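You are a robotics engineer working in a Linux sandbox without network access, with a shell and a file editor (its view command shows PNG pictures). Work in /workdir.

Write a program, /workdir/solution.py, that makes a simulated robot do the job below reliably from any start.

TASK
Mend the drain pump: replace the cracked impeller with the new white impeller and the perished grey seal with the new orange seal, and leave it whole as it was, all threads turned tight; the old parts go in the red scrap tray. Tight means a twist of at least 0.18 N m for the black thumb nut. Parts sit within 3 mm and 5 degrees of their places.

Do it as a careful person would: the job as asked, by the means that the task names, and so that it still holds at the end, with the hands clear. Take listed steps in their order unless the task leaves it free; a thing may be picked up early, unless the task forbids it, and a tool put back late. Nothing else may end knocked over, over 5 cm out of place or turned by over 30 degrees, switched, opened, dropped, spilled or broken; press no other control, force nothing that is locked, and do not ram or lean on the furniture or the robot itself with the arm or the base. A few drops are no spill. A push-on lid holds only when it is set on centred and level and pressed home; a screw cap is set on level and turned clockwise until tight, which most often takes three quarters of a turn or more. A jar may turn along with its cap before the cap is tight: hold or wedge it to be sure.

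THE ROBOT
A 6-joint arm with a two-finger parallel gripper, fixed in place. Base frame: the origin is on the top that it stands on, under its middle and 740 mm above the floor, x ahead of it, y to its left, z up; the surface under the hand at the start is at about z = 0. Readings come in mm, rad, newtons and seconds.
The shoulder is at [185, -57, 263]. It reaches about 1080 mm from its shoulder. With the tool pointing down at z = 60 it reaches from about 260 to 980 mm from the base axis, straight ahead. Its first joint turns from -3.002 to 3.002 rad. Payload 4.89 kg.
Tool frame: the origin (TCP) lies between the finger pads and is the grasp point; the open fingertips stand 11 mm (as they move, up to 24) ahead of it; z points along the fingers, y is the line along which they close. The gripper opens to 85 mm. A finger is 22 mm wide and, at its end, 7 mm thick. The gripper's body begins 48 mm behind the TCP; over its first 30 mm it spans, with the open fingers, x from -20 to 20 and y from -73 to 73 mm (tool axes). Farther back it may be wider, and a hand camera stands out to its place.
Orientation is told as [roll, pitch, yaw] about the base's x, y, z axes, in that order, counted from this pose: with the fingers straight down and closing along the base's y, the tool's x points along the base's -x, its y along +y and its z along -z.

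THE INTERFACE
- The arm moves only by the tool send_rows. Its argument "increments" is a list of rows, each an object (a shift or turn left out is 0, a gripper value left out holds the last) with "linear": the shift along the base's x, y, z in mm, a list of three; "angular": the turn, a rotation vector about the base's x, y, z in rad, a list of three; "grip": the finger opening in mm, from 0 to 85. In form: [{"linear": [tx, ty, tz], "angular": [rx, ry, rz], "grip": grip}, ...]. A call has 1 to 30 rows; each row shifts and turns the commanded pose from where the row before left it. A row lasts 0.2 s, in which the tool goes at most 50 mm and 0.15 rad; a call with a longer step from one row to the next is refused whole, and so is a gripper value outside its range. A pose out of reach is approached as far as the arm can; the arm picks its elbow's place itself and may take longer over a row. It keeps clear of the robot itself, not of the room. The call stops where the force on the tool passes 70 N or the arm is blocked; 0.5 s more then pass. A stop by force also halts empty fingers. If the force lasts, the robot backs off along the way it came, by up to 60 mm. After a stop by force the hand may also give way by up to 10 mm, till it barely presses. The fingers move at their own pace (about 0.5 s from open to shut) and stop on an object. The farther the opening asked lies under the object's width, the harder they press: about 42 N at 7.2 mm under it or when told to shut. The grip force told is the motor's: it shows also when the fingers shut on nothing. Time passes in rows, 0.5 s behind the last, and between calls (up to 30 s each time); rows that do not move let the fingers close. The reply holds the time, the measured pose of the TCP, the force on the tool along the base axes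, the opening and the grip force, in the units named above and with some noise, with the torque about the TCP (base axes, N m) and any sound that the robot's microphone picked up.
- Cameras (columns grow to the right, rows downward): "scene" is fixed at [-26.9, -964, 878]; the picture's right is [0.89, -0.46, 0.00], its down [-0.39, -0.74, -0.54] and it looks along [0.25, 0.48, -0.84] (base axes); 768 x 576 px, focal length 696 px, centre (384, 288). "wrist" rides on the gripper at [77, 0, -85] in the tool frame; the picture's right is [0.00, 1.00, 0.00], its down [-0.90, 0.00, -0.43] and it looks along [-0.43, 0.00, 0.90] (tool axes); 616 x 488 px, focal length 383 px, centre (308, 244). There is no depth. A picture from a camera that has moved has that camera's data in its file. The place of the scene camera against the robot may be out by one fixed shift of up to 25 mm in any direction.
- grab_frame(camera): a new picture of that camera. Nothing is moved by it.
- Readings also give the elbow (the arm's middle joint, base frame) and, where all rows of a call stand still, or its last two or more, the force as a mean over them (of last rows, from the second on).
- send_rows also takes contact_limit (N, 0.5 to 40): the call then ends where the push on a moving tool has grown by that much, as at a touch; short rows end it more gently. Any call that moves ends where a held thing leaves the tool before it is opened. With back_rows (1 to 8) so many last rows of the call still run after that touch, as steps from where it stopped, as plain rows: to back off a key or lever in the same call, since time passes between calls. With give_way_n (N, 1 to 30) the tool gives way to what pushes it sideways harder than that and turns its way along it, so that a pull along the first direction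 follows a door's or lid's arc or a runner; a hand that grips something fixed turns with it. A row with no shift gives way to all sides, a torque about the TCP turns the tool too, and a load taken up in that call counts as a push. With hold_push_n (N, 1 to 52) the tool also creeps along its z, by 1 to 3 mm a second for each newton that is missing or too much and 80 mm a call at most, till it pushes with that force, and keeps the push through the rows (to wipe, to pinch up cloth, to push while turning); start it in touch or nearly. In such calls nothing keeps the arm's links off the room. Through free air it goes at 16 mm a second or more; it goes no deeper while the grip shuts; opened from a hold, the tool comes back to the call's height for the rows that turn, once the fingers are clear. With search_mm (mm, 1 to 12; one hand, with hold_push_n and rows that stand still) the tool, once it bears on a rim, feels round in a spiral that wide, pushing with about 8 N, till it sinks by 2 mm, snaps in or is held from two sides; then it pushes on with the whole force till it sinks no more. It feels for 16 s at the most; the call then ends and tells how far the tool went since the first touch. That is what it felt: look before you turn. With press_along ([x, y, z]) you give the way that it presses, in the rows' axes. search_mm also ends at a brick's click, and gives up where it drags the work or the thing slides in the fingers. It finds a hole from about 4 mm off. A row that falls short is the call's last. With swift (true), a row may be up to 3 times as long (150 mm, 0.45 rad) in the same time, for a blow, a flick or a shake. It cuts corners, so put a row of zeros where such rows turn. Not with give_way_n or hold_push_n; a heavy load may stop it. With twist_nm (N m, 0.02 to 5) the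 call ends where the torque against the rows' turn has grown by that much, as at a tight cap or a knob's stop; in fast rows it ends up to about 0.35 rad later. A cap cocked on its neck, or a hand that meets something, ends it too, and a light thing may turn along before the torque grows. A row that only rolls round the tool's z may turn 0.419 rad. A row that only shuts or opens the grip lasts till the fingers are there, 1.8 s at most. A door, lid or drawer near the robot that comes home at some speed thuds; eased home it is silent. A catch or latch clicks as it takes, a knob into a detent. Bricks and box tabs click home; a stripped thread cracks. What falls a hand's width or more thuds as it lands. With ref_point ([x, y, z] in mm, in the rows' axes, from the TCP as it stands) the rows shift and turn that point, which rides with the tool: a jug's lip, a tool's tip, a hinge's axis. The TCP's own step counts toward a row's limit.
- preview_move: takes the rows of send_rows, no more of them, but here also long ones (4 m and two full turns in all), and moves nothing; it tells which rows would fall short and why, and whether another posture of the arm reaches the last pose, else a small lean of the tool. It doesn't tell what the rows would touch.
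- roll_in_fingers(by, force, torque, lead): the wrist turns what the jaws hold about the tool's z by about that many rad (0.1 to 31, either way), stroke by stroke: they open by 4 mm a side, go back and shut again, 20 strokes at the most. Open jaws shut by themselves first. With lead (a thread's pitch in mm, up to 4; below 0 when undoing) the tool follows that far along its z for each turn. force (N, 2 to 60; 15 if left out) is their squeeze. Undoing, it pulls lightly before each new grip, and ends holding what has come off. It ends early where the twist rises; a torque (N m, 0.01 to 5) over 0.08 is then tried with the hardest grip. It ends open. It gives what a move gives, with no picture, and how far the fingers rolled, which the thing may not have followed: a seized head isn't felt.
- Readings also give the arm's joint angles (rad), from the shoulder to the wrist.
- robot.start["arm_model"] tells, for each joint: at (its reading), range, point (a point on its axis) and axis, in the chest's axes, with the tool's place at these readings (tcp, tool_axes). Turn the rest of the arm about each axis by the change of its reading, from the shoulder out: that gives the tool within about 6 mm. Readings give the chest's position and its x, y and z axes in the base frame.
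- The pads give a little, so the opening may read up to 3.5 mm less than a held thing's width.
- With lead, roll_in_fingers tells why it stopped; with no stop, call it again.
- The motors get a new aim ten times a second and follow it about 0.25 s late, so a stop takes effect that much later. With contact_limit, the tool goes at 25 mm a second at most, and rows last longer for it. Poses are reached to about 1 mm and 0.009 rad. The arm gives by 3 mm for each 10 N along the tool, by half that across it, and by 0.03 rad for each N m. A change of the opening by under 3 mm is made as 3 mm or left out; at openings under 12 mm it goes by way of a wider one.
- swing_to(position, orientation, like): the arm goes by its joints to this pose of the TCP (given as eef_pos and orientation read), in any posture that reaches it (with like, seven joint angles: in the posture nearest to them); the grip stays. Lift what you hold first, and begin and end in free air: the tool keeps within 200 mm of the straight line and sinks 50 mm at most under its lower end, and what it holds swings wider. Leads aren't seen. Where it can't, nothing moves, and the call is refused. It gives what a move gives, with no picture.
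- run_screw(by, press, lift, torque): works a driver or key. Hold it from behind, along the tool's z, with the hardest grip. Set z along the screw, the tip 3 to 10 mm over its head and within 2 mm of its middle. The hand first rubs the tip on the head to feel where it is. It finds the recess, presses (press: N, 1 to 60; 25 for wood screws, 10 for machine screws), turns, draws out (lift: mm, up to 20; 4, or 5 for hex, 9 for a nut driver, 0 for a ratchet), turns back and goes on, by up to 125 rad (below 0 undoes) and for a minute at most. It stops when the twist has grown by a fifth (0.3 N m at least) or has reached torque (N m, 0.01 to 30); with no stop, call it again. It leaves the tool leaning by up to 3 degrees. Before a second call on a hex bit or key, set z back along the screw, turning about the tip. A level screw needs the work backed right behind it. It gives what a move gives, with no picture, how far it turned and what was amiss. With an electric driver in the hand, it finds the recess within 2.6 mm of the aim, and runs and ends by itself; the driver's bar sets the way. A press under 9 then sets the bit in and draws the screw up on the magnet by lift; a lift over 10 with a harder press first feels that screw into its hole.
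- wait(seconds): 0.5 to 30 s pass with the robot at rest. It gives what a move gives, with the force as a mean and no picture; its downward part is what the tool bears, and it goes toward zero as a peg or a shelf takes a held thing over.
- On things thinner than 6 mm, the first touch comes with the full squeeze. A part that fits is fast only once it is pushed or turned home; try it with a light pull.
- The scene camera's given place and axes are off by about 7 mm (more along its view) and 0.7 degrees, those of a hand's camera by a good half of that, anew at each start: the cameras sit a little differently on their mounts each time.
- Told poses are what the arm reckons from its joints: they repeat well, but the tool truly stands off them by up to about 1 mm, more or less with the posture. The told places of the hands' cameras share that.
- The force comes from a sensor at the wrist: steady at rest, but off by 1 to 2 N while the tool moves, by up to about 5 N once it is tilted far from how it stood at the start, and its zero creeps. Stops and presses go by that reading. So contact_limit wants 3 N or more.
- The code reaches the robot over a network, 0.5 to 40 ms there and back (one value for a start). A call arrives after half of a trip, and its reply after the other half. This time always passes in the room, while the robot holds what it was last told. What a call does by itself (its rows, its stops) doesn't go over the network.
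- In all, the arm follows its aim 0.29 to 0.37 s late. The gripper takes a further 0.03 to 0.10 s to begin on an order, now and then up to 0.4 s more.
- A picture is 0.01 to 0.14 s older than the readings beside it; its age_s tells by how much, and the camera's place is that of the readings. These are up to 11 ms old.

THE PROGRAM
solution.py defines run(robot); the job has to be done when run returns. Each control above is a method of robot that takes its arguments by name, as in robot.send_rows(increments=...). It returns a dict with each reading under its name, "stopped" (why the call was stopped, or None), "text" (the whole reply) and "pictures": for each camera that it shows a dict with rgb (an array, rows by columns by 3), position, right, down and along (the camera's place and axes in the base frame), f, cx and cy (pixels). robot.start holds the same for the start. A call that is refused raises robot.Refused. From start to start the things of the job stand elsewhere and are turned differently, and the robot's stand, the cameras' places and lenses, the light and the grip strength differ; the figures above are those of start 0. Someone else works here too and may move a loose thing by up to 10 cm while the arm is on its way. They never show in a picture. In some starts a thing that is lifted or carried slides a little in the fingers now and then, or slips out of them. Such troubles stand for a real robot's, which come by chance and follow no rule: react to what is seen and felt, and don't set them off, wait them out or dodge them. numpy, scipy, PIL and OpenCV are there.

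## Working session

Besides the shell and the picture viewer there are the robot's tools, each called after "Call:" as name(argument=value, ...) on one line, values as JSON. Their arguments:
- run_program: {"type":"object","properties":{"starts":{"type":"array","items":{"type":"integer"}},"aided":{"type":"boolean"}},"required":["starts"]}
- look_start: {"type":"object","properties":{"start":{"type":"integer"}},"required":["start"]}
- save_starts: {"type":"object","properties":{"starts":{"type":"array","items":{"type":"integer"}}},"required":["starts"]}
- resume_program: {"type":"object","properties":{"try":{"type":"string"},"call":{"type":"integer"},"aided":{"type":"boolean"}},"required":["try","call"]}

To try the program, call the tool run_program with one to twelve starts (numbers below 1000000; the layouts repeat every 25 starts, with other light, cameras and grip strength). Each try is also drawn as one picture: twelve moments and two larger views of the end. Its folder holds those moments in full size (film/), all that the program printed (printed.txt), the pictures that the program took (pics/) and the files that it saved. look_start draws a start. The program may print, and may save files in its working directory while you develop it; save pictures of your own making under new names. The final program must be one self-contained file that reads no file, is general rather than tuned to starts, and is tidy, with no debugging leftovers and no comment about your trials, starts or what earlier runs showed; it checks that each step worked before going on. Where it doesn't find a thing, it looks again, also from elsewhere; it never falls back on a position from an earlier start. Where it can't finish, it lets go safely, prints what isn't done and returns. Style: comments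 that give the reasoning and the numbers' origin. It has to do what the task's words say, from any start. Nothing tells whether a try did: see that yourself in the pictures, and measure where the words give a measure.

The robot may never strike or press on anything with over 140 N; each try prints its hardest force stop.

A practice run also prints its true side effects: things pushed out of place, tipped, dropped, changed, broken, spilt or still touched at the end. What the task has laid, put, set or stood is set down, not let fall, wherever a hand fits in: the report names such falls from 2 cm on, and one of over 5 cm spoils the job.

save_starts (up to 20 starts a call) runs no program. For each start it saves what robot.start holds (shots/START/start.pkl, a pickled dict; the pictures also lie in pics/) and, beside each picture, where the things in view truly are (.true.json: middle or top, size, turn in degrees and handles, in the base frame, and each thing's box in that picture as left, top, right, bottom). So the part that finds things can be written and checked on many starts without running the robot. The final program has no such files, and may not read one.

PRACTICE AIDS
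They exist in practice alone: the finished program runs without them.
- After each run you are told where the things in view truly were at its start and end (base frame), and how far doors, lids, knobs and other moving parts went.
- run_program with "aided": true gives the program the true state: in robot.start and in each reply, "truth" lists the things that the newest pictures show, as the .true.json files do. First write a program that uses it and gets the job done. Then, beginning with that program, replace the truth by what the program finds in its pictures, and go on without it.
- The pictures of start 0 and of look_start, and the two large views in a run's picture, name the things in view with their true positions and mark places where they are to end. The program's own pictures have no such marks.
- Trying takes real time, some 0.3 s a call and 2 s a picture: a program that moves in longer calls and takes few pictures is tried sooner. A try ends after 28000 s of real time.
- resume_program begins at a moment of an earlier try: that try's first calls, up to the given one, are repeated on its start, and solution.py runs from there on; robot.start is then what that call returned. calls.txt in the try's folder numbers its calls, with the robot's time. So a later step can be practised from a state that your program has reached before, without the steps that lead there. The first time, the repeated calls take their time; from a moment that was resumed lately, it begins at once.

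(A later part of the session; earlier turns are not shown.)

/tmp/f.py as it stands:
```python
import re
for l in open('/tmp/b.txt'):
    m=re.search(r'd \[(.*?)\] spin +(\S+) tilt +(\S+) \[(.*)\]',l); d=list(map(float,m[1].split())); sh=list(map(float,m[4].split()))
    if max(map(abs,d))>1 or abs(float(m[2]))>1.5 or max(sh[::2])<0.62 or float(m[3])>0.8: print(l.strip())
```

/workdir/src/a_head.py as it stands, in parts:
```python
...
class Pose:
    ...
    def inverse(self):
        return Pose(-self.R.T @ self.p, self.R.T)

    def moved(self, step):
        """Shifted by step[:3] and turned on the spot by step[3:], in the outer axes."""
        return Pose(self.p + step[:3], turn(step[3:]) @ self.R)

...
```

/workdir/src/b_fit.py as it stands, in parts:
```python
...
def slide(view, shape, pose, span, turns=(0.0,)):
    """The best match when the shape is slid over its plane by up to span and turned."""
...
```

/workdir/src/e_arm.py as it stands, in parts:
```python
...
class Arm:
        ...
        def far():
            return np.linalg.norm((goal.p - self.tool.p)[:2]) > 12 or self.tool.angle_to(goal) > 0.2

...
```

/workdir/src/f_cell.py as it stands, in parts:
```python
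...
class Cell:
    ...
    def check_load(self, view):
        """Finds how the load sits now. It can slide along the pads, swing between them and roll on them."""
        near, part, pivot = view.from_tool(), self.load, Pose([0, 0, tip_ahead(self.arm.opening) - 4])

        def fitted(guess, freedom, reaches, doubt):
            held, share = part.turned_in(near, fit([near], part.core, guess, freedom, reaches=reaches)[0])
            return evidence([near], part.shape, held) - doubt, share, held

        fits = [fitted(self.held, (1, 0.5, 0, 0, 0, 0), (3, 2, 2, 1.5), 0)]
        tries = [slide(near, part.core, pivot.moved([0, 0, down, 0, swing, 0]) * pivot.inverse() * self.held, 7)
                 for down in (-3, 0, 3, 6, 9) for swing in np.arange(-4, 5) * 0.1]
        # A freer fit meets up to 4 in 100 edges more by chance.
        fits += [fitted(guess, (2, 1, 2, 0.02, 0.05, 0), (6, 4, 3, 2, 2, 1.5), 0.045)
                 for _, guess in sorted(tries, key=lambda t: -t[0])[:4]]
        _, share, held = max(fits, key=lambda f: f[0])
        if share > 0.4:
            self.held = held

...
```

```bash
cd /workdir
python3 - <<'EOF'
def sub(p, a, b):
    s=open(p).read()
    assert s.count(a)==1, (p,a,s.count(a))
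    open(p,'w').write(s.replace(a,b))
f='src/f_cell.py'
sub(f,'''        tries = [slide(near, part.core, pivot.moved([0, 0, down, 0, swing, 0]) * pivot.inverse() * self.held, 7)
                 for down in (-3, 0, 3, 6, 9) for swing in np.arange(-4, 5) * 0.1]
''','''        # Where most edges still lie as they did, it can't have swung far.
        swings = [0] if fits[0][1] > 0.65 else np.arange(-4, 5) * 0.1
        tries = [slide(near, part.core, pivot.moved([0, 0, down, 0, swing, 0]) * pivot.inverse() * self.held, 7)
                 for down in (-3, 0, 3, 6, 9) for swing in swings]
''')
EOF
cp /tmp/b.txt /tmp/old.txt
python3 dev/t20.py '02[23]*' > /tmp/a.txt & python3 dev/t20.py '02[56]*' > /tmp/b.txt; wait; cat /tmp/a.txt >> /tmp/b.txt; python3 /tmp/f.py | grep -v thumb | cut -c1-175; wc -l /tmp/b.txt
```

```text
025_start25 258 perished sea d [ 1.9   0.18 -1.92] spin  -0.2 tilt  1.8 [0.51 0.   0.84 0.15 0.83 0.14 0.83 0.14 0.67 0.07] 0.4s
025_start25 377 chamber      d [ 1.71  0.46 -0.  ] spin  -3.8 tilt  2.4 [0.57 0.04 0.53 0.02 0.95 0.29 0.95 0.29 0.95 0.29] 1.1s
025_start25 384 chamber      d [-0.24 -0.11  0.  ] spin  -4.8 tilt  0.0 [0.92 0.27 0.96 0.29 0.96 0.29 0.96 0.29 0.95 0.28] 0.9s
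025_start25 392 chamber      d [ 0.21  0.52 -1.07] spin  -3.7 tilt  0.6 [0.69 0.12 0.94 0.28 0.94 0.28 0.94 0.28 0.72 0.14] 0.9s
025_start25 400 chamber      d [ 2.31 -0.26 -0.28] spin  -1.5 tilt  2.3 [0.54 0.03 0.52 0.01 0.92 0.26 0.92 0.26 0.58 0.05] 1.1s
025_start28 245 new seal     d [-1.08 -0.62  0.  ] spin   0.0 tilt  0.0 [0.98 0.18 0.98 0.19 0.98 0.19 0.98 0.19 0.98 0.19] 0.1s
025_start29 219 perished sea d [ 1.19 -0.02  0.  ] spin  -0.0 tilt  0.0 [0.87 0.16 0.91 0.17 0.91 0.17 0.91 0.17 0.91 0.17] 0.1s
025_start29 303 new impeller d [ 0.65  0.1  -3.18] spin  -0.7 tilt  8.2 [0.79 0.12 0.75 0.1  0.76 0.11 0.77 0.11 0.91 0.18] 0.2s
025_start31 307 new impeller d [ 1.82  0.04 -6.64] spin   0.5 tilt  9.3 [0.68 0.08 0.72 0.09 0.72 0.09 0.72 0.09 0.82 0.13] 0.2s
025_start39 326 new impeller d [ 0.06 -0.18  0.  ] spin -12.1 tilt  0.0 [0.79 0.12 0.79 0.12 0.8  0.13 0.8  0.13 0.75 0.1 ] 0.2s
025_start39 361 chamber      d [-1.67 -0.53 -0.25] spin  -1.7 tilt  2.1 [ 0.74  0.16  0.95  0.29  0.95  0.29  0.95  0.29  0.46 -0.03] 0.9s
025_start43 287 new impeller d [-0.32 -0.02  0.  ] spin -12.8 tilt  0.0 [0.8  0.12 0.76 0.11 0.77 0.11 0.75 0.11 0.79 0.12] 0.2s
025_start47 298 new impeller d [ 0.87  0.31 -2.92] spin  -0.1 tilt  8.1 [0.75 0.1  0.79 0.13 0.79 0.13 0.79 0.13 0.84 0.15] 0.2s
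026_start33 239 cracked impe d [-0.21 -0.35  0.  ] spin  18.0 tilt  0.0 [0.85 0.14 0.86 0.15 0.86 0.15 0.86 0.15 0.66 0.07] 0.2s
026_start33 387 chamber      d [-1.53  0.05  0.23] spin  -3.3 tilt  1.7 [0.7  0.14 0.96 0.31 0.96 0.31 0.96 0.31 0.96 0.31] 0.9s
026_start36 261 cracked impe d [-1.19 -0.01  2.16] spin  -0.1 tilt  1.2 [0.63 0.05 0.78 0.12 0.78 0.12 0.7  0.09 0.78 0.12] 0.3s
026_start38 191 cracked impe d [0.89 0.31 0.33] spin   0.3 tilt  1.9 [0.76 0.11 0.9  0.16 0.9  0.16 0.84 0.15 0.9  0.16] 0.2s
026_start41 192 chamber      d [ 0.47  0.16 -0.06] spin  -3.4 tilt  1.7 [0.65 0.1  0.95 0.28 0.95 0.28 0.52 0.01 0.53 0.02] 0.9s
026_start42 240 new seal     d [1.18 0.12 2.12] spin  -0.1 tilt  3.2 [0.61 0.04 0.96 0.18 0.96 0.18 0.96 0.18 0.96 0.18] 0.3s
026_start42 324 chamber      d [-0.95 -0.35  0.14] spin  -1.3 tilt  1.7 [ 0.61  0.08  0.92  0.29  0.92  0.29  0.92  0.29  0.41 -0.06] 1.1s
026_start43 299 new impeller d [ 1.59  0.18 -5.97] spin  -0.2 tilt  9.0 [0.72 0.09 0.76 0.11 0.77 0.11 0.76 0.11 0.83 0.14] 0.2s
026_start44 181 cracked impe d [ 0.17 -0.21  0.  ] spin  -6.1 tilt  0.0 [0.76 0.11 0.84 0.14 0.84 0.14 0.7  0.08 0.84 0.14] 0.2s
022_start15 257 perished sea d [-1.08 -0.85  0.  ] spin  -0.0 tilt  0.0 [0.89 0.15 0.87 0.14 0.89 0.15 0.87 0.14 0.87 0.14] 0.1s
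022_start15 263 perished sea d [-10.     0.36   7.54] spin   0.2 tilt 17.6 [ 0.41 -0.03  0.72  0.07  0.73  0.08  0.73  0.08  0.73  0.08] 0.3s
022_start15 276 perished sea d [-3.7  -5.72  1.76] spin  -0.5 tilt  1.3 [ 0.38 -0.04  0.81  0.09  0.81  0.09  0.8   0.09  0.76  0.08] 0.3s
022_start15 282 perished sea d [ 6.2   4.32 -9.49] spin  -0.1 tilt  8.9 [0.62 0.03 0.84 0.1  0.84 0.1  0.54 0.01 0.61 0.03] 0.3s
022_start15 342 new seal     d [1.07 0.08 0.  ] spin  -0.0 tilt  0.0 [0.93 0.17 0.95 0.18 0.96 0.18 0.95 0.17 0.95 0.18] 0.1s
022_start17 154 chamber      d [-1.   -0.19  0.42] spin  -4.0 tilt  1.4 [ 0.6   0.07  0.95  0.3   0.95  0.3   0.95  0.3   0.37 -0.07] 1.1s yawerr -0.0 tilt 1.4/2
022_start17 238 new seal     d [-0.06  0.09  0.95] spin  -0.0 tilt  2.4 [0.72 0.09 0.92 0.16 0.92 0.16 0.92 0.16 0.91 0.16] 0.1s
022_start17 289 new impeller d [0.05 0.38 0.  ] spin  12.8 tilt  0.0 [0.72 0.09 0.75 0.1  0.72 0.09 0.76 0.11 0.7  0.08] 0.2s yawerr 0.7 tilt 0.2/0
022_start17 319 chamber      d [-0.17  0.16  0.  ] spin  -2.3 tilt  0.0 [0.91 0.26 0.92 0.27 0.92 0.26 0.92 0.27 0.92 0.27] 0.9s yawerr -0.4 tilt 0.0/0
022_start19 234 new seal     d [1.15 0.31 0.  ] spin   0.0 tilt  0.0 [0.97 0.18 0.96 0.18 0.96 0.18 0.96 0.18 0.96 0.18] 0.1s
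022_start22 239 new seal     d [ 0.86  0.29 -1.06] spin  -0.0 tilt  0.7 [0.86 0.15 0.88 0.16 0.98 0.2  0.98 0.2  0.98 0.2 ] 0.1s
022_start24 240 new seal     d [ 1.22 -0.03  0.  ] spin  -0.0 tilt  0.0 [0.95 0.17 0.95 0.17 0.95 0.17 0.95 0.17 0.95 0.17] 0.1s
022_start8 271 cracked impe d [-1.8   0.23  0.  ] spin  -0.1 tilt  0.0 [0.74 0.1  0.78 0.11 0.78 0.11 0.79 0.11 0.76 0.1 ] 0.2s yawerr 0.4 tilt 0.0/0
022_start8 337 new seal     d [ 0.99  0.21 -0.18] spin  -0.0 tilt  3.1 [0.69 0.08 0.95 0.18 0.95 0.18 0.96 0.18 0.95 0.18] 0.1s
022_start9 318 chamber      d [-1.09  0.51 -0.12] spin   4.3 tilt  1.7 [0.72 0.15 0.92 0.29 0.92 0.29 0.92 0.29 0.92 0.29] 0.9s yawerr 0.4 tilt 1.7/2
023_start0 306 cracked impe d [-0.31 -0.21 -0.58] spin  -0.7 tilt  1.1 [0.82 0.13 0.93 0.17 0.94 0.18 0.93 0.17 0.67 0.07] 0.2s yawerr -1.1 tilt 1.1/0
023_start1 393 new impeller d [ 1.85  0.16 -4.83] spin  -0.3 tilt  9.4 [0.66 0.07 0.76 0.11 0.75 0.11 0.76 0.11 0.8  0.13] 0.2s yawerr -0.2 tilt 9.5/0
023_start11 423 perished sea d [ 1.05 -0.16  0.  ] spin   0.0 tilt  0.0 [0.93 0.17 0.92 0.16 0.92 0.16 0.92 0.16 0.92 0.16] 0.1s
023_start12 309 new seal     d [ 1.34  0.45 -2.05] spin   0.2 tilt  1.7 [0.7  0.08 0.89 0.16 0.91 0.16 0.89 0.15 0.88 0.15] 0.1s
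023_start12 358 new impeller d [ 1.62 -0.09 -4.65] spin   0.3 tilt  8.6 [0.71 0.09 0.79 0.12 0.89 0.18 0.79 0.12 0.82 0.14] 0.2s yawerr -0.0 tilt 8.5/0
023_start14 422 new impeller d [ 0.91  0.47 -2.4 ] spin  -0.4 tilt  7.8 [0.73 0.1  0.75 0.11 0.75 0.11 0.75 0.11 0.85 0.15] 0.2s yawerr -0.3 tilt 7.8/0
023_start2 242 cracked impe d [-1.17  0.56  0.  ] spin  -0.7 tilt  0.0 [0.78 0.12 0.74 0.1  0.73 0.1  0.77 0.11 0.77 0.11] 0.2s yawerr -0.5 tilt 0.0/0
023_start22 390 new impeller d [ 1.39 -0.07 -3.45] spin  -0.1 tilt  7.8 [0.71 0.08 0.8  0.12 0.8  0.12 0.8  0.12 0.85 0.15] 0.2s yawerr 0.2 tilt 7.9/0
023_start6 318 new seal     d [ 1.2 -0.3  0. ] spin   0.0 tilt  0.0 [0.96 0.19 0.97 0.19 0.97 0.19 0.97 0.19 0.97 0.19] 0.1s
023_start6 385 new impeller d [ 0.89  0.17 -1.2 ] spin  -0.8 tilt  0.3 [0.68 0.08 0.79 0.13 0.79 0.13 0.79 0.13 0.51 0.01] 0.2s yawerr -0.4 tilt 0.4/0
023_start7 204 cracked impe d [-1.17  0.29  0.  ] spin  -0.7 tilt  0.0 [0.83 0.13 0.83 0.13 0.85 0.14 0.8  0.12 0.84 0.14] 0.2s yawerr 0.1 tilt 0.0/0
023_start7 265 perished sea d [ 1.16  0.71 -2.91] spin  -0.3 tilt  1.2 [0.61 0.04 0.81 0.12 0.8  0.12 0.8  0.12 0.79 0.11] 0.3s
1112 /tmp/b.txt
```

```bash
cd /workdir; cat dev/t17.py; cat dev/h1.py; grep -n "free_places" runs/026_start36/log.txt | cut -c1-200; sed -n 1,12p runs/026_start36/log.txt | cut -c1-200
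```

```text
exec(open('/workdir/dev/lib.py').read())
New = Ground; G = dict(globals()); exec(open('/tmp/d_old.py').read(), G); Old = G['Ground']
ims=[]; done=set()
for run in sorted(glob.glob('/workdir/runs/' + (sys.argv[1] if len(sys.argv) > 1 else '02[1-3]') + '_*')):
    run = os.path.basename(run)
    meta = run_views(run); ks = [k for k in sorted(meta) if meta[k]['camera']=='wrist' and meta[k]['tool'][0][2] > 440 and k < 30][-4:]
    vs = [rview(run, k, meta) for k in ks]
    st = int(run.split('start')[1]) % 25
    tr = {t['name']: t for k in sorted(meta, reverse=True) for t in meta[k]['truth'] or []}
    if not tr: tr = pickle.load(open('/workdir/dev/layouts.pkl','rb'))[st]
    else:
        L = pickle.load(open('/workdir/dev/layouts.pkl','rb')) if os.path.exists('/workdir/dev/layouts.pkl') else {}
        L[st] = tr; pickle.dump(L, open('/workdir/dev/layouts.pkl','wb'))
    b = tr['pump repair board']; pump = np.array(tr['pump motor']['centre']); out = []
    for cls in (Old, New):
        g = cls(vs, pump, np.array([60.,0])); ch = g.chart
        loc = upright(b['centre'], 0, math.radians(b['yaw'])).inverse()(np.dstack([ch.xy, np.zeros(ch.xy.shape[:2])]))
        inside = np.minimum(b['size'][0] / 2 - abs(loc[..., 0]), b['size'][1] / 2 - abs(loc[..., 1]))
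        out += [-inside[g.board > 0].min(), inside[g.board < 0].max()]
    wood = ch.paint(vs, is_wood, BOARD) > 0.5
    print(run, b['size'], np.round(out), 'false wood', int(np.sum(wood & (inside < -10))), 'depth %.0f' % ch.depth(wood)[(inside < -10) & (ch.away(pump) < 320)].max())
    if max(out) > 14: ims.append(np.dstack([wood * 255, (g.board > 0) * 100, (inside > 0) * 100]).astype(np.uint8))
if ims: sheet(ims, 5)

# ---- harness: lets go of the load at random moments ----
import random
_SALT = 1
_H = dict(rng=None, left=None, seen=set(), drops=0)
_lift0 = Handling.lift
def lift(self, part, grasp, pose):
    if _H['rng'] is None: _H['rng'] = random.Random(repr((np.round(self.pump.pose.p / 20), self.robot.start['eef_pos'], _SALT)))
    key = (part.name, self.new_seal.where == 'pump'); first = key not in _H['seen']; _H['seen'].add(key)
    _H['left'] = _H['rng'].randint(4, 38) if _H['rng'].random() < (0.55 if first else 0.05) else None
    return _lift0(self, part, grasp, pose)
Handling.lift = lift
_call0 = Arm.call
def _call(self, rows, **options):
    if self.carrying and _H['left'] is not None and 'hold_push_n' not in options and rows[0].get('linear'):
        k = _H['left']
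        if k < len(rows):
            _H['left'] = None; rows = [dict(r) for r in rows[:k + 3]] + [{}]
            rows[k]['grip'] = min(85, self.opening + 12)
            print('HARNESS drop', _JOB[0].load.name, 'call', _N[0]); _log('HARNESS drop')
            _call0(self, rows[:30], **options); stopped = self.stopped
            _call0(self, [{'grip': 0}, {}]); self.stopped = stopped or 'the held thing left the tool'
            return
        _H['left'] -= len(rows)
    _call0(self, rows, **options)
Arm.call = _call
_steps0 = Job.steps
Job.steps = lambda self: [s for s in _steps0(self) if not s[0].startswith(('tighten', 'check'))]
Job.run_down = lambda self, nut: self.reach_nut(nut, -ROLL) and None
145:  67  121.2 w 298   > free_places 
146:  67  121.2 w 298   < free_places ([305.93, -632.15, 9.0], [337.93, -344.15, 9.0], [297.93, -672.15, 9.0], [341.93, -272.15, 9.0], [41.93, -448.15, 0.0], [37.93, -488.15, 0.0])
257: 124  229.7 w 607   > free_places 
258: 124  229.7 w 607   < free_places ([337.93, -344.15, 9.0], [341.93, -272.15, 9.0], [41.93, -448.15, 0.0], [37.93, -488.15, 0.0], [93.93, -472.15, 9.0], [41.93, -408.15, 0.0])
322: 148  266.9 w 703   > free_places 
323: 148  266.9 w 703   < free_places ([-2.07, -444.15, 0.0], [-6.07, -484.15, 0.0], [-2.07, -404.15, 0.0], [-10.07, -524.15, 0.0], [-10.07, -564.15, 0.0], [-10.07, -364.15, 0.0])
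995: 499  609.1 w1531    > free_places 
996: 499  609.1 w1531    < free_places ([-2.07, -444.15, 0.0], [-6.07, -484.15, 0.0], [321.93, -220.15, 9.0], [-2.07, -404.15, 0.0], [-10.07, -524.15, 0.0], [1.93, -364.15, 0.0])
1081: 544  656.5 w1619    > free_places 
1082: 544  656.5 w1619    < free_places ([321.93, -220.15, 9.0], [-6.07, -500.15, 0.0], [-2.07, -396.15, 0.0], [-10.07, -540.15, 0.0], [1.93, -356.15, 0.0], [-10.07, -580.15, 0.0])
   0    0.0 w   0 > calibrate 
   0    0.0 w   0  > find_pump 
   1    0.0 w   1   . picture scene
   2    3.0 w   4   . 11r [272.5, -461.4, 472.0] [0.002, 0.447, 0.901] F[1.4, -0.7, 0.1] Tz-0.06 g85.2/0 j-2.17   
   3    3.0 w   5   . picture wrist
   3    3.0 w   5   = fit (View) Shape <268.1 -468.0 0.0 y-1.047 l0.000> -> (<268.1 -468.7 0.0 y-1.030 l0.000>, 0.81)
   3    3.0 w   6   = fit (View) Shape <216.7 -427.0 0.0 y0.173 l0.000> -> (<217.9 -425.8 0.0 y0.170 l0.000>, 0.19)
   3    3.0 w   6   = fit (View) Shape <269.7 -529.1 0.0 y-2.442 l0.000> -> (<269.7 -527.7 0.0 y-2.376 l0.000>, 0.19)
   3    3.0 w   6   = fit (View) Shape <396.1 -451.6 0.0 y0.175 l0.000> -> (<396.4 -453.4 0.0 y0.203 l0.000>, 0.22)
   3    3.0 w   7   = fit (View) Shape <205.8 -503.4 0.0 y-1.047 l0.000> -> (<207.2 -505.7 0.0 y-1.023 l0.000>, 0.26)
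   3    3.0 w   7   = fit (View) Shape <332.1 -388.8 0.0 y-0.696 l0.000> -> (<332.6 -387.3 0.0 y-0.713 l0.000>, 0.13)
   3    3.0 w   7   = sightings (View) pump Chart arr -> ((0.81, <268.1 -468.7 0.0 y-1.030 l0.000>), (0.26, <207.2 -505.7 0.0 y-1.023 l0.000>), (0.22, <396.4 -453.4 0.0 y0.203 l0.000>), (0.19, <269.7 
```

```bash
cd /workdir && ls && wc -l src/*.py && cat dev/build.sh && cat src/f_cell.py
```

```text
dev
pics
runs
shots
solution.py
src
start0
   99 src/a_head.py
  300 src/b_fit.py
   60 src/c_models.py
  308 src/d_search.py
  217 src/e_arm.py
  355 src/f_cell.py
  484 src/g_job.py
 1823 total
#!/bin/bash
# build.sh [final|extra.py]
cd /workdir
if [ "$1" = final ]; then cat src/*.py > solution.py; else cat src/*.py $1 dev/trace.py > solution.py; fi
python3 -m pyflakes solution.py 2>/dev/null; python3 -c "import runpy,os; os.chdir('/tmp'); runpy.run_path('/workdir/solution.py')"; wc -l solution.py


class Lost(Mishap):
    """A sign that a thing isn't where it was thought to be."""

    def __init__(self, thing, sign="the picture doesn't show the"):
        super().__init__(f'{sign} {thing.name}')
        self.thing = thing


class Unfinished(Exception):
    """The job can't go on."""


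AROUND = np.arange(12) * PI / 6


class Grasp:
    """A way to hold a part, which is this wide there.

    The pads pinch it within span of this level over its origin, so far aside from its axis, and
    their tips reach this deep past the pinch.
    """

    def __init__(self, width, opening, level, span, depth, aside=0.0, yaws=AROUND):
        self.width, self.opening, self.level, self.span = width, opening, level, span
        self.depth, self.aside, self.yaws = depth, aside, yaws

    def tool(self, yaw, pitch=0.0):
        """The tool's pose in the part's frame."""
        return hand((0, 0), self.level, yaw, pitch) * Pose([0, self.aside, self.depth - tip_ahead(self.width)])

    def bite(self, held):
        """How far the pinch lies inside the pads' edges, with the part at this pose in the tool's frame."""
        x, _, z = held(np.outer(self.level + np.linspace(-1, 1, 5) * self.span, UP)).T
        return np.minimum(11 - np.abs(x), tip_ahead(self.width) - z).max()


class Thing(Kind):
    """One thing of the job. It is fitted with the first of its grasps; others serve when it has tipped.

    where is 'pump', 'hand', 'loose' or 'tray'. Before it is pressed or screwed home it stands proud of its seat.
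    """

    def __init__(self, name, kind, grasps=(), seat=None, proud=0.0, where='loose'):
        super().__init__(*kind)
        self.name, self.grasps, self.seat, self.proud, self.where = name, grasps, seat, proud, where
        self.pose = None
        # The share of its edges that it must show; a large thing meets few by chance.
        self.enough = 0.45 if self.radius > 60 else 0.6


def make_nut(name, x):
    return Thing(name, (NUT, is_dark, (25, 25), 15, 18), [Grasp(26.3, 38, 12, 4, 6)], Pose([x, 0, EAR]), THREAD, 'pump')


def make_wheel(name, colour, where):
    """An impeller is held by its hub, the fingertips just over the vanes, or else across its disc."""
    yaws = np.arange(8) * PI / 4
    grasps = [Grasp(14.8, 26, 19.5, 3, 5, yaws=yaws[::2]), Grasp(38.0, 50, 1, 0, 6, yaws=yaws)]
    kind = (IMPELLER, colour, (34, 34), 6, 24.7, PI / 2, HUB)
    return Thing(name, kind, grasps, Pose([0, 0, IMPELLER_SEAT]), 1.5, where)


def make_ring(name, colour, where):
    """A seal is held by its wall, as it squashes when held across."""
    grasps = [Grasp(6.7, 16, 9, 2.5, 3.2, aside=24.3)]
    return Thing(name, (SEAL, colour, (54, 54), 10, 12), grasps, Pose([0, 0, FLANGE]), 8, where)


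def make_cover(name):
    """The chamber is held by its inlet, best so that the camera sees both ears, or else by its skirt."""
    grasps = [Grasp(30.7, 45, 62, 6, 8, yaws=(PI / 2, -PI / 2)), Grasp(30.7, 45, 62, 6, 8), Grasp(66.2, 82, 20, 15, 8)]
    return Thing(name, (CHAMBER, is_grey, (100, 60), 40, 70, 2 * PI, POT), grasps, Pose([0, 0, FLANGE]), 0, 'pump')


SEEN = 0.55  # the pump shows 0.7 of its edges and more; other things seldom match half of them
ROUND_THE_WRIST = (-2.35, -0.8, 0.8, 2.35)


class Cell:
    """Keeps track of where everything is, and finds what isn't where it was."""

    def __init__(self, robot):
        self.robot, self.arm = robot, Arm(robot)
        self.fault, self.gains, self.ground = np.zeros(6), None, None
        self.load = self.grasp = self.held = None  # what the hand carries, how, and its pose in the tool's frame
        self.pump = Thing('pump', (MOTOR, is_blue, (170, 120), 23, 145, 2 * PI))
        self.tray = Thing('scrap tray', (TRAY, is_red, (150, 120), 25, 28, PI))
        self.nuts = [make_nut('first thumb nut', STUD_X), make_nut('second thumb nut', -STUD_X)]
        self.chamber = make_cover('chamber')
        self.old_impeller = make_wheel('cracked impeller', is_stained, 'pump')
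        self.new_impeller = make_wheel('new impeller', is_pale, 'loose')
        self.old_seal = make_ring('perished seal', is_dull, 'pump')
        self.new_seal = make_ring('new seal', is_orange, 'loose')
        self.parts = self.nuts + [self.chamber, self.old_impeller, self.new_impeller, self.old_seal, self.new_seal]
        self.pump.shape = self.pump_with()

    # What is where

    def pump_with(self, but=None):
        shape = MOTOR
        for part in self.parts:
            covered = self.chamber.where == 'pump' and part not in self.nuts + [self.chamber]
            if part.where == 'pump' and part is not but and not covered:
                shape = shape.plus(part.shape, part.seat)
        return shape

    def record(self, part, where, pose=None):
        part.where, part.pose = where, pose
        self.load = part if where == 'hand' else None
        self.arm.carrying = where == 'hand'
        self.pump.shape = self.pump_with()

    def seat(self, part):
        return self.pump.pose * part.seat

    def bodies(self, but):
        """The shapes and poses of all that stands about."""
        loose = [(t.shape, t.pose) for t in [self.tray] + self.parts if t is not but and t.pose]
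        return [(self.pump_with(but), self.pump.pose)] + loose

    def scene(self, but):
        scene = Shape()
        for shape, pose in self.bodies(but):
            scene = scene.plus(shape, pose)
        return scene

    def clear(self):
        """The TCP's height at which the hand and its load pass over everything."""
        if not self.load:
            return 200.0
        swing = np.linalg.norm(self.held(self.load.shape.corners), axis=1).max()
        return max(200.0, self.scene(None).corners[:, 2].max() + swing + 14)

    # Pictures

    def look(self):
        picture = self.robot.grab_frame(camera='wrist')['pictures']['wrist']
        if self.gains is None:
            self.gains = white_balance(picture['rgb'])
        view = View(picture, self.arm.tool, self.arm.opening, self.fault, self.gains)
        if not self.load:
            return view
        self.check_load(view)
        return view.behind(self.load.shape, view.tool * self.held)

    def check_load(self, view):
        """Finds how the load sits now. It can slide along the pads, swing between them and roll on them."""
        near, part, pivot = view.from_tool(), self.load, Pose([0, 0, tip_ahead(self.arm.opening) - 4])

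        def fitted(guess, freedom, reaches, doubt):
            held, share = part.turned_in(near, fit([near], part.core, guess, freedom, reaches=reaches)[0])
            return evidence([near], part.shape, held) - doubt, share, held

        fits = [fitted(self.held, (1, 0.5, 0, 0, 0, 0), (3, 2, 2, 1.5), 0)]
        # Where most edges still lie as they did, it can't have swung far.
        swings = [0] if fits[0][1] > 0.65 else np.arange(-4, 5) * 0.1
        tries = [slide(near, part.core, pivot.moved([0, 0, down, 0, swing, 0]) * pivot.inverse() * self.held, 7)
                 for down in (-3, 0, 3, 6, 9) for swing in swings]
        # A freer fit meets up to 4 in 100 edges more by chance.
        fits += [fitted(guess, (2, 1, 2, 0.02, 0.05, 0), (6, 4, 3, 2, 2, 1.5), 0.045)
                 for _, guess in sorted(tries, key=lambda t: -t[0])[:4]]
        _, share, held = max(fits, key=lambda f: f[0])
        if share > 0.4:
            self.held = held

    def from_above(self, xy, height):
        """Pictures straight down on a place, with the hand on each side of the camera in turn."""
        out = np.asarray(xy)[:2] - self.arm.hub
        xy = self.arm.hub + unit(out) * np.clip(np.linalg.norm(out), 430, 720)
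        for roll in sorted(ROUND_THE_WRIST, reverse=self.arm.roll > 0):
            eye = self.arm.rolled(xy, height, roll, self.arm.mount.tilt)
            self.arm.travel(eye * Pose(-self.arm.mount.p), LEAFLET, None if self.load else 85)
            yield self.look()

    def from_around(self, xy):
        """Close pictures of a place, from four sides and two heights."""
        for roll in sorted(ROUND_THE_WRIST, reverse=self.arm.roll > 0):
            self.arm.travel(self.arm.rolled(xy, 255 if abs(roll) > PI / 2 else 215, roll), self.clear(), 0)
            yield self.look()

    # Finding things

    def places(self):
        """Where the pump may stand: by the fixed camera, else anywhere in front of the robot."""
        picture = self.robot.grab_frame(camera='scene')['pictures']['scene']
        yield from board_guesses(View(picture, gains=white_balance(picture['rgb'])), self.arm.hub)
        for bearing in (0, -0.7, -1.4, 0.7, 1.4):
            yield self.arm.hub + 560 * np.array([math.cos(bearing), math.sin(bearing)])

    def find_pump(self):
        """Gives the pump's pose, and pictures from right over it that all bear it out."""
        shape = self.pump.shape
        for place in self.places():
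            for view in self.from_above(place, 580):
                ground = Ground([view], place, self.arm.hub)
                found = sightings([view], self.pump, ground.chart, ground.room > 0, lambda xy: 0.0)
                if found and found[0][0] > SEEN:
                    high = list(self.from_above(found[0][1].p, 580))
                    fits = [fit([v], shape, slide(v, shape, found[0][1], 30, (-0.03, 0, 0.03))[1]) for v in high]
                    if min(share for _, share in fits) > SEEN + 0.05:
                        return upright(np.mean([pose.p for pose, _ in fits], 0), 0, fits[0][0].yaw), high
        raise Unfinished('the pump is nowhere to be seen')

    def calibrate(self):
        """Finds how the wrist camera truly sits, from views of the pump from all sides and two heights."""
        (pose, high), shape = self.find_pump(), self.pump.shape
        views = high + list(self.from_around(pose.p))
        # The camera's place is told to about 4 mm and 0.4 degrees.
        trust, matches = np.array([6, 6, 6, 0.015, 0.015, 0.015]), []
        for view in views:
            points, pixels, normals = view.outline(shape, slide(view, shape, pose, 20, (-0.03, 0, 0.03))[1])
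            matches.append((view, points, pixels, normals, np.ones(len(points))))
        pose, fault = solve(matches, pose, (20, 20, 0, 0, 0, 0.1), self.fault, trust)
        for view in views:
            view.fault = fault
        pose, _ = fit(views, shape, pose, trust=trust, reaches=(6, 5, 4, 3, 3, 2, 2, 1.5))
        # The pump may have been moved between two of the pictures.
        if min(agreement(view, shape, pose) for view in views) < SEEN:
            raise Mishap("the pictures of the pump don't agree")
        self.pump.pose, self.fault = pose, views[0].fault
        self.ground = Ground(high, pose.p, self.arm.hub)
        for thing in (self.tray, self.new_seal, self.new_impeller):
            if not self.spot(thing, high):
                self.search(thing)

    def spot(self, thing, views):
        """Looks for an upright thing all over these views, save where others are known to be."""
        chart = self.ground.chart
        allowed = self.ground.room > 0
        for other in [self.pump, self.tray] + self.parts:
            if other is not thing and other.pose:
                allowed = allowed & (chart.away(other.pose.p) > 0.5 * other.size[1])
        height = (lambda xy: 0.0) if thing is self.pump else self.ground.height
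        found = sightings(views, thing, chart, allowed, height)
        if found and found[0][0] > thing.enough:
            thing.pose = found[0][1]
            return True
        return False

    def search(self, thing):
        """Looks from above: round the pump, then on all sides of it."""
        middle = self.pump.pose.p
        for place, height in [(middle, 580)] + [(middle + 200 * out, 460) for out in compass(4)]:
            for view in self.from_above(place, height):
                if self.spot(thing, [view]):
                    return
        raise Unfinished(f'the {thing.name} is nowhere to be seen')

    def survey(self):
        """Checks from above whether anything has been moved."""
        views = list(self.from_above(self.pump.pose.p, 520))
        for thing in [self.pump, self.tray] + self.parts:
            if thing.where == 'loose' and thing.pose and thing.pose.tilt < 0.05:
                if not any(self.follow(thing, view) for view in views):
                    self.spot(thing, views)

    def boxes(self, part, xy, scene):
        """Where round a place a part may lie, the nearest first: on the ground, and on what stands there."""
        steps = [np.array([x, y]) for x in range(-2, 3) for y in range(-2, 3) if abs(x * y) < 4]
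        for step in sorted(steps, key=np.linalg.norm):
            middle = xy + step * BOX[:2]
            if self.ground.chart.at(self.ground.room, middle) > -BOX[0] / 2:
                near = np.linalg.norm(scene.corners[:, :2] - middle, axis=1) < BOX[0]
                for z in np.arange(BOARD, scene.corners[near, 2].max(initial=BOARD) + 1, BOX[2]):
                    yield np.r_[middle, z + part.top / 2 + 4]

    def can_lie(self, part, pose, scene):
        """A part can't be off the work top, be sunk into it or into other things, nor be where its twin is."""
        corners, middle = pose(part.shape.corners), part.middle(pose)
        twins = [other.middle(other.pose or self.seat(other)) for other in self.parts
                 if other.shape is part.shape and other is not part]
        return (self.ground.chart.at(self.ground.room, middle) > -10
                and np.all(corners[:, 2] > self.ground.height(corners, -8) - 3) and scene.gaps(corners).min() > -4
                and all(np.linalg.norm(twin - middle) > 10 for twin in twins))

    def hunt(self, part, xy):
        """Searches round a place. What it finds far out or faintly, it looks at again from right there."""
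        scene = self.scene(part)
        for _ in range(2):
            views = [view.behind(scene) for view in self.from_around(xy)]
            hunt = Hunt(views, part, lambda pose: self.can_lie(part, pose, scene))
            pose = hunt.through(self.boxes(part, xy, scene))
            if not pose or (hunt.merit > 0.55 and np.linalg.norm(part.middle(pose)[:2] - xy) < 60):
                break
            xy = part.middle(pose)[:2]
        return pose

    def locate(self, part):
        """Finds a part that has fallen or been moved, however it lies: near where it was, then farther off."""
        chart, was = self.ground.chart, part.pose or self.seat(part)
        reach = chart.away(self.arm.hub)
        barred = (self.ground.room < 0) | (self.ground.free < 20) | (reach < 300) | (reach > 820)
        for station in chart.peaks(-chart.away(was.p) - 1e4 * barred, -800, 200, 16):
            pose = self.hunt(part, station)
            if pose:
                return self.found(part, pose, was)
        raise Unfinished(f'the {part.name} is nowhere to be seen')

    def found(self, part, pose, was):
        """Records where a part turned up."""
        middle, axis = part.middle(pose), pose.R[:, 2]
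        if not part.period:
            # A seal is the same either way up. A round part is best gripped along its level diameter.
            axis = -axis if part.shape is SEAL and axis[2] < 0 else axis
            axes = turn(math.atan2(axis[1], axis[0]) * UP) @ turn([0, math.acos(np.clip(axis[2], -1, 1)), 0])
            pose = Pose(middle, axes).ahead(-part.top / 2)
        if np.linalg.norm(middle - part.middle(was)) < 3 and axis @ was.R[:, 2] > 0.99:
            part.enough -= 0.1  # it was there after all, and shows few of its edges in this place
        stands = pose.tilt * part.radius < 2.5  # as near as the pictures tell
        if stands:
            z, floor = middle[2] - part.top / 2, self.ground.height(middle)
            pose = upright(middle, floor if abs(z - floor) < 2.5 else z, pose.yaw)
        off_seat = pose.p - self.seat(part).p
        in_tray = np.all(np.abs(self.tray.pose.inverse()(middle)) < (70, 55, 22))
        if stands and math.hypot(*off_seat[:2]) < 3 and -4 < off_seat[2] < part.proud + 3:
            self.record(part, 'pump')
        else:
            self.record(part, 'tray' if in_tray and part.where == 'tray' else 'loose', pose)

    def follow(self, thing, view):
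        """Corrects a thing's pose by a view. Tells whether it is still near where it was."""
        if thing is not self.pump:
            view = view.behind(self.scene(thing))
        pose, share = fit([view], thing.shape, thing.pose)
        if share < 0.7:
            turns = np.array([0, -4, 4]) / thing.radius if thing.period else (0.0,)
            other, better = fit([view], thing.shape, slide(view, thing.shape, thing.pose, 12, turns)[1])
            if better > share:
                pose, share = other, better
        if share > thing.enough:
            thing.pose = pose
        return share > thing.enough

    def on_seat(self, part, view):
        """A part's pose on or just over its seat, as a close view shows it."""
        view, seat = view.behind(self.pump_with(part), self.pump.pose), self.seat(part)
        freedom = (1, 1, 2, 0.03, 0.03, 0) if part.shape is SEAL else (0.3, 0.3, 2, 0, 0, 0)
        fits = [fit([view], part.core, seat.raised(up), freedom) for up in np.arange(0, part.proud + 2, 3)]
        pose, share = part.turned_in(view, max(fits, key=lambda f: f[1])[0])
        if share < part.enough - 0.1:
            raise Lost(part)
        return pose

    def line_up(self, thing, goal, opening=None):
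        """Brings the hand to goal(), which depends on where the thing is, till a picture confirms it."""
        for _ in range(5):
            self.arm.travel(goal(), self.clear(), opening)
            view = self.look()
            if not self.follow(thing, view):
                raise Lost(thing)
            if np.linalg.norm(goal().p - self.arm.tool.p) < 6 and self.arm.tool.angle_to(goal()) < 0.1:
                return view
        raise Mishap(f"the hand doesn't get to the {thing.name}")
```

```bash
cd /workdir && cat dev/t20.py; cat /tmp/f.py; ls runs | tail -30
```

```text
# in-hand check, replayed on saved pictures
exec(open('/workdir/dev/lib.py').read())
import time, types
cv2.setNumThreads(1)
def cell():
    c=Cell.__new__(Cell); keep=globals()['Arm']; globals()['Arm']=lambda r: types.SimpleNamespace(opening=0)
    c.__init__(None); globals()['Arm']=keep; return c
_fit=fit; LOG=[]
_t=Kind.turned_in
def _w(s,v,p):
    r=_t(s,v,p); LOG.extend([r[1],evidence([v],s.shape,r[0])]); return r
Kind.turned_in=_w
for d in sorted(glob.glob('/workdir/runs/'+sys.argv[1])):
    run=os.path.basename(d); meta=run_views(run); c=cell(); last=None
    for n in sorted(meta):
        m=meta[n]
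        if not m['load']: last=None; continue
        if len(sys.argv)>2 and not any(w in m['load'] for w in sys.argv[2].split(',')): continue
        v=rview(run,n,meta); c.load=[p for p in c.parts if p.name==m['load']][0]; c.arm.opening=m['opening']
        if last!=m['load']: c.held=Pose(*m['held'])
        last=m['load']; before=c.held; LOG.clear(); t=time.process_time(); c.check_load(v); t=time.process_time()-t
        w=v.tool*c.held; rel=before.inverse()*c.held
        tr=[q for q in v.truth if q['name']==NAMES[m['load']]]
        err=''
        if tr and c.load.period: err='yawerr %.1f'%math.degrees(wrap(w.yaw-math.radians(tr[0]['yaw']),c.load.period))+' tilt %.1f/%s'%(math.degrees(w.tilt),tr[0].get('tilt'))
        print(run,n,m['load'][:12].ljust(12),'d',c.held.p-before.p,'spin %5.1f tilt %4.1f'%(math.degrees(rel.yaw),math.degrees(rel.tilt)),np.array(LOG),'%.1fs'%t,err,flush=True)
import re
for l in open('/tmp/b.txt'):
    m=re.search(r'd \[(.*?)\] spin +(\S+) tilt +(\S+) \[(.*)\]',l); d=list(map(float,m[1].split())); sh=list(map(float,m[4].split()))
    if max(map(abs,d))>1 or abs(float(m[2]))>1.5 or max(sh[::2])<0.62 or float(m[3])>0.8: print(l.strip())
023_start22
023_start4
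023_start5
023_start6
023_start7
024_start10
025_start25
025_start26
025_start27
025_start28
025_start29
025_start30
025_start31
025_start37
025_start39
025_start40
025_start43
025_start47
026_start25
026_start32
026_start33
026_start34
026_start35
026_start36
026_start38
026_start39
026_start41
026_start42
026_start43
026_start44
```

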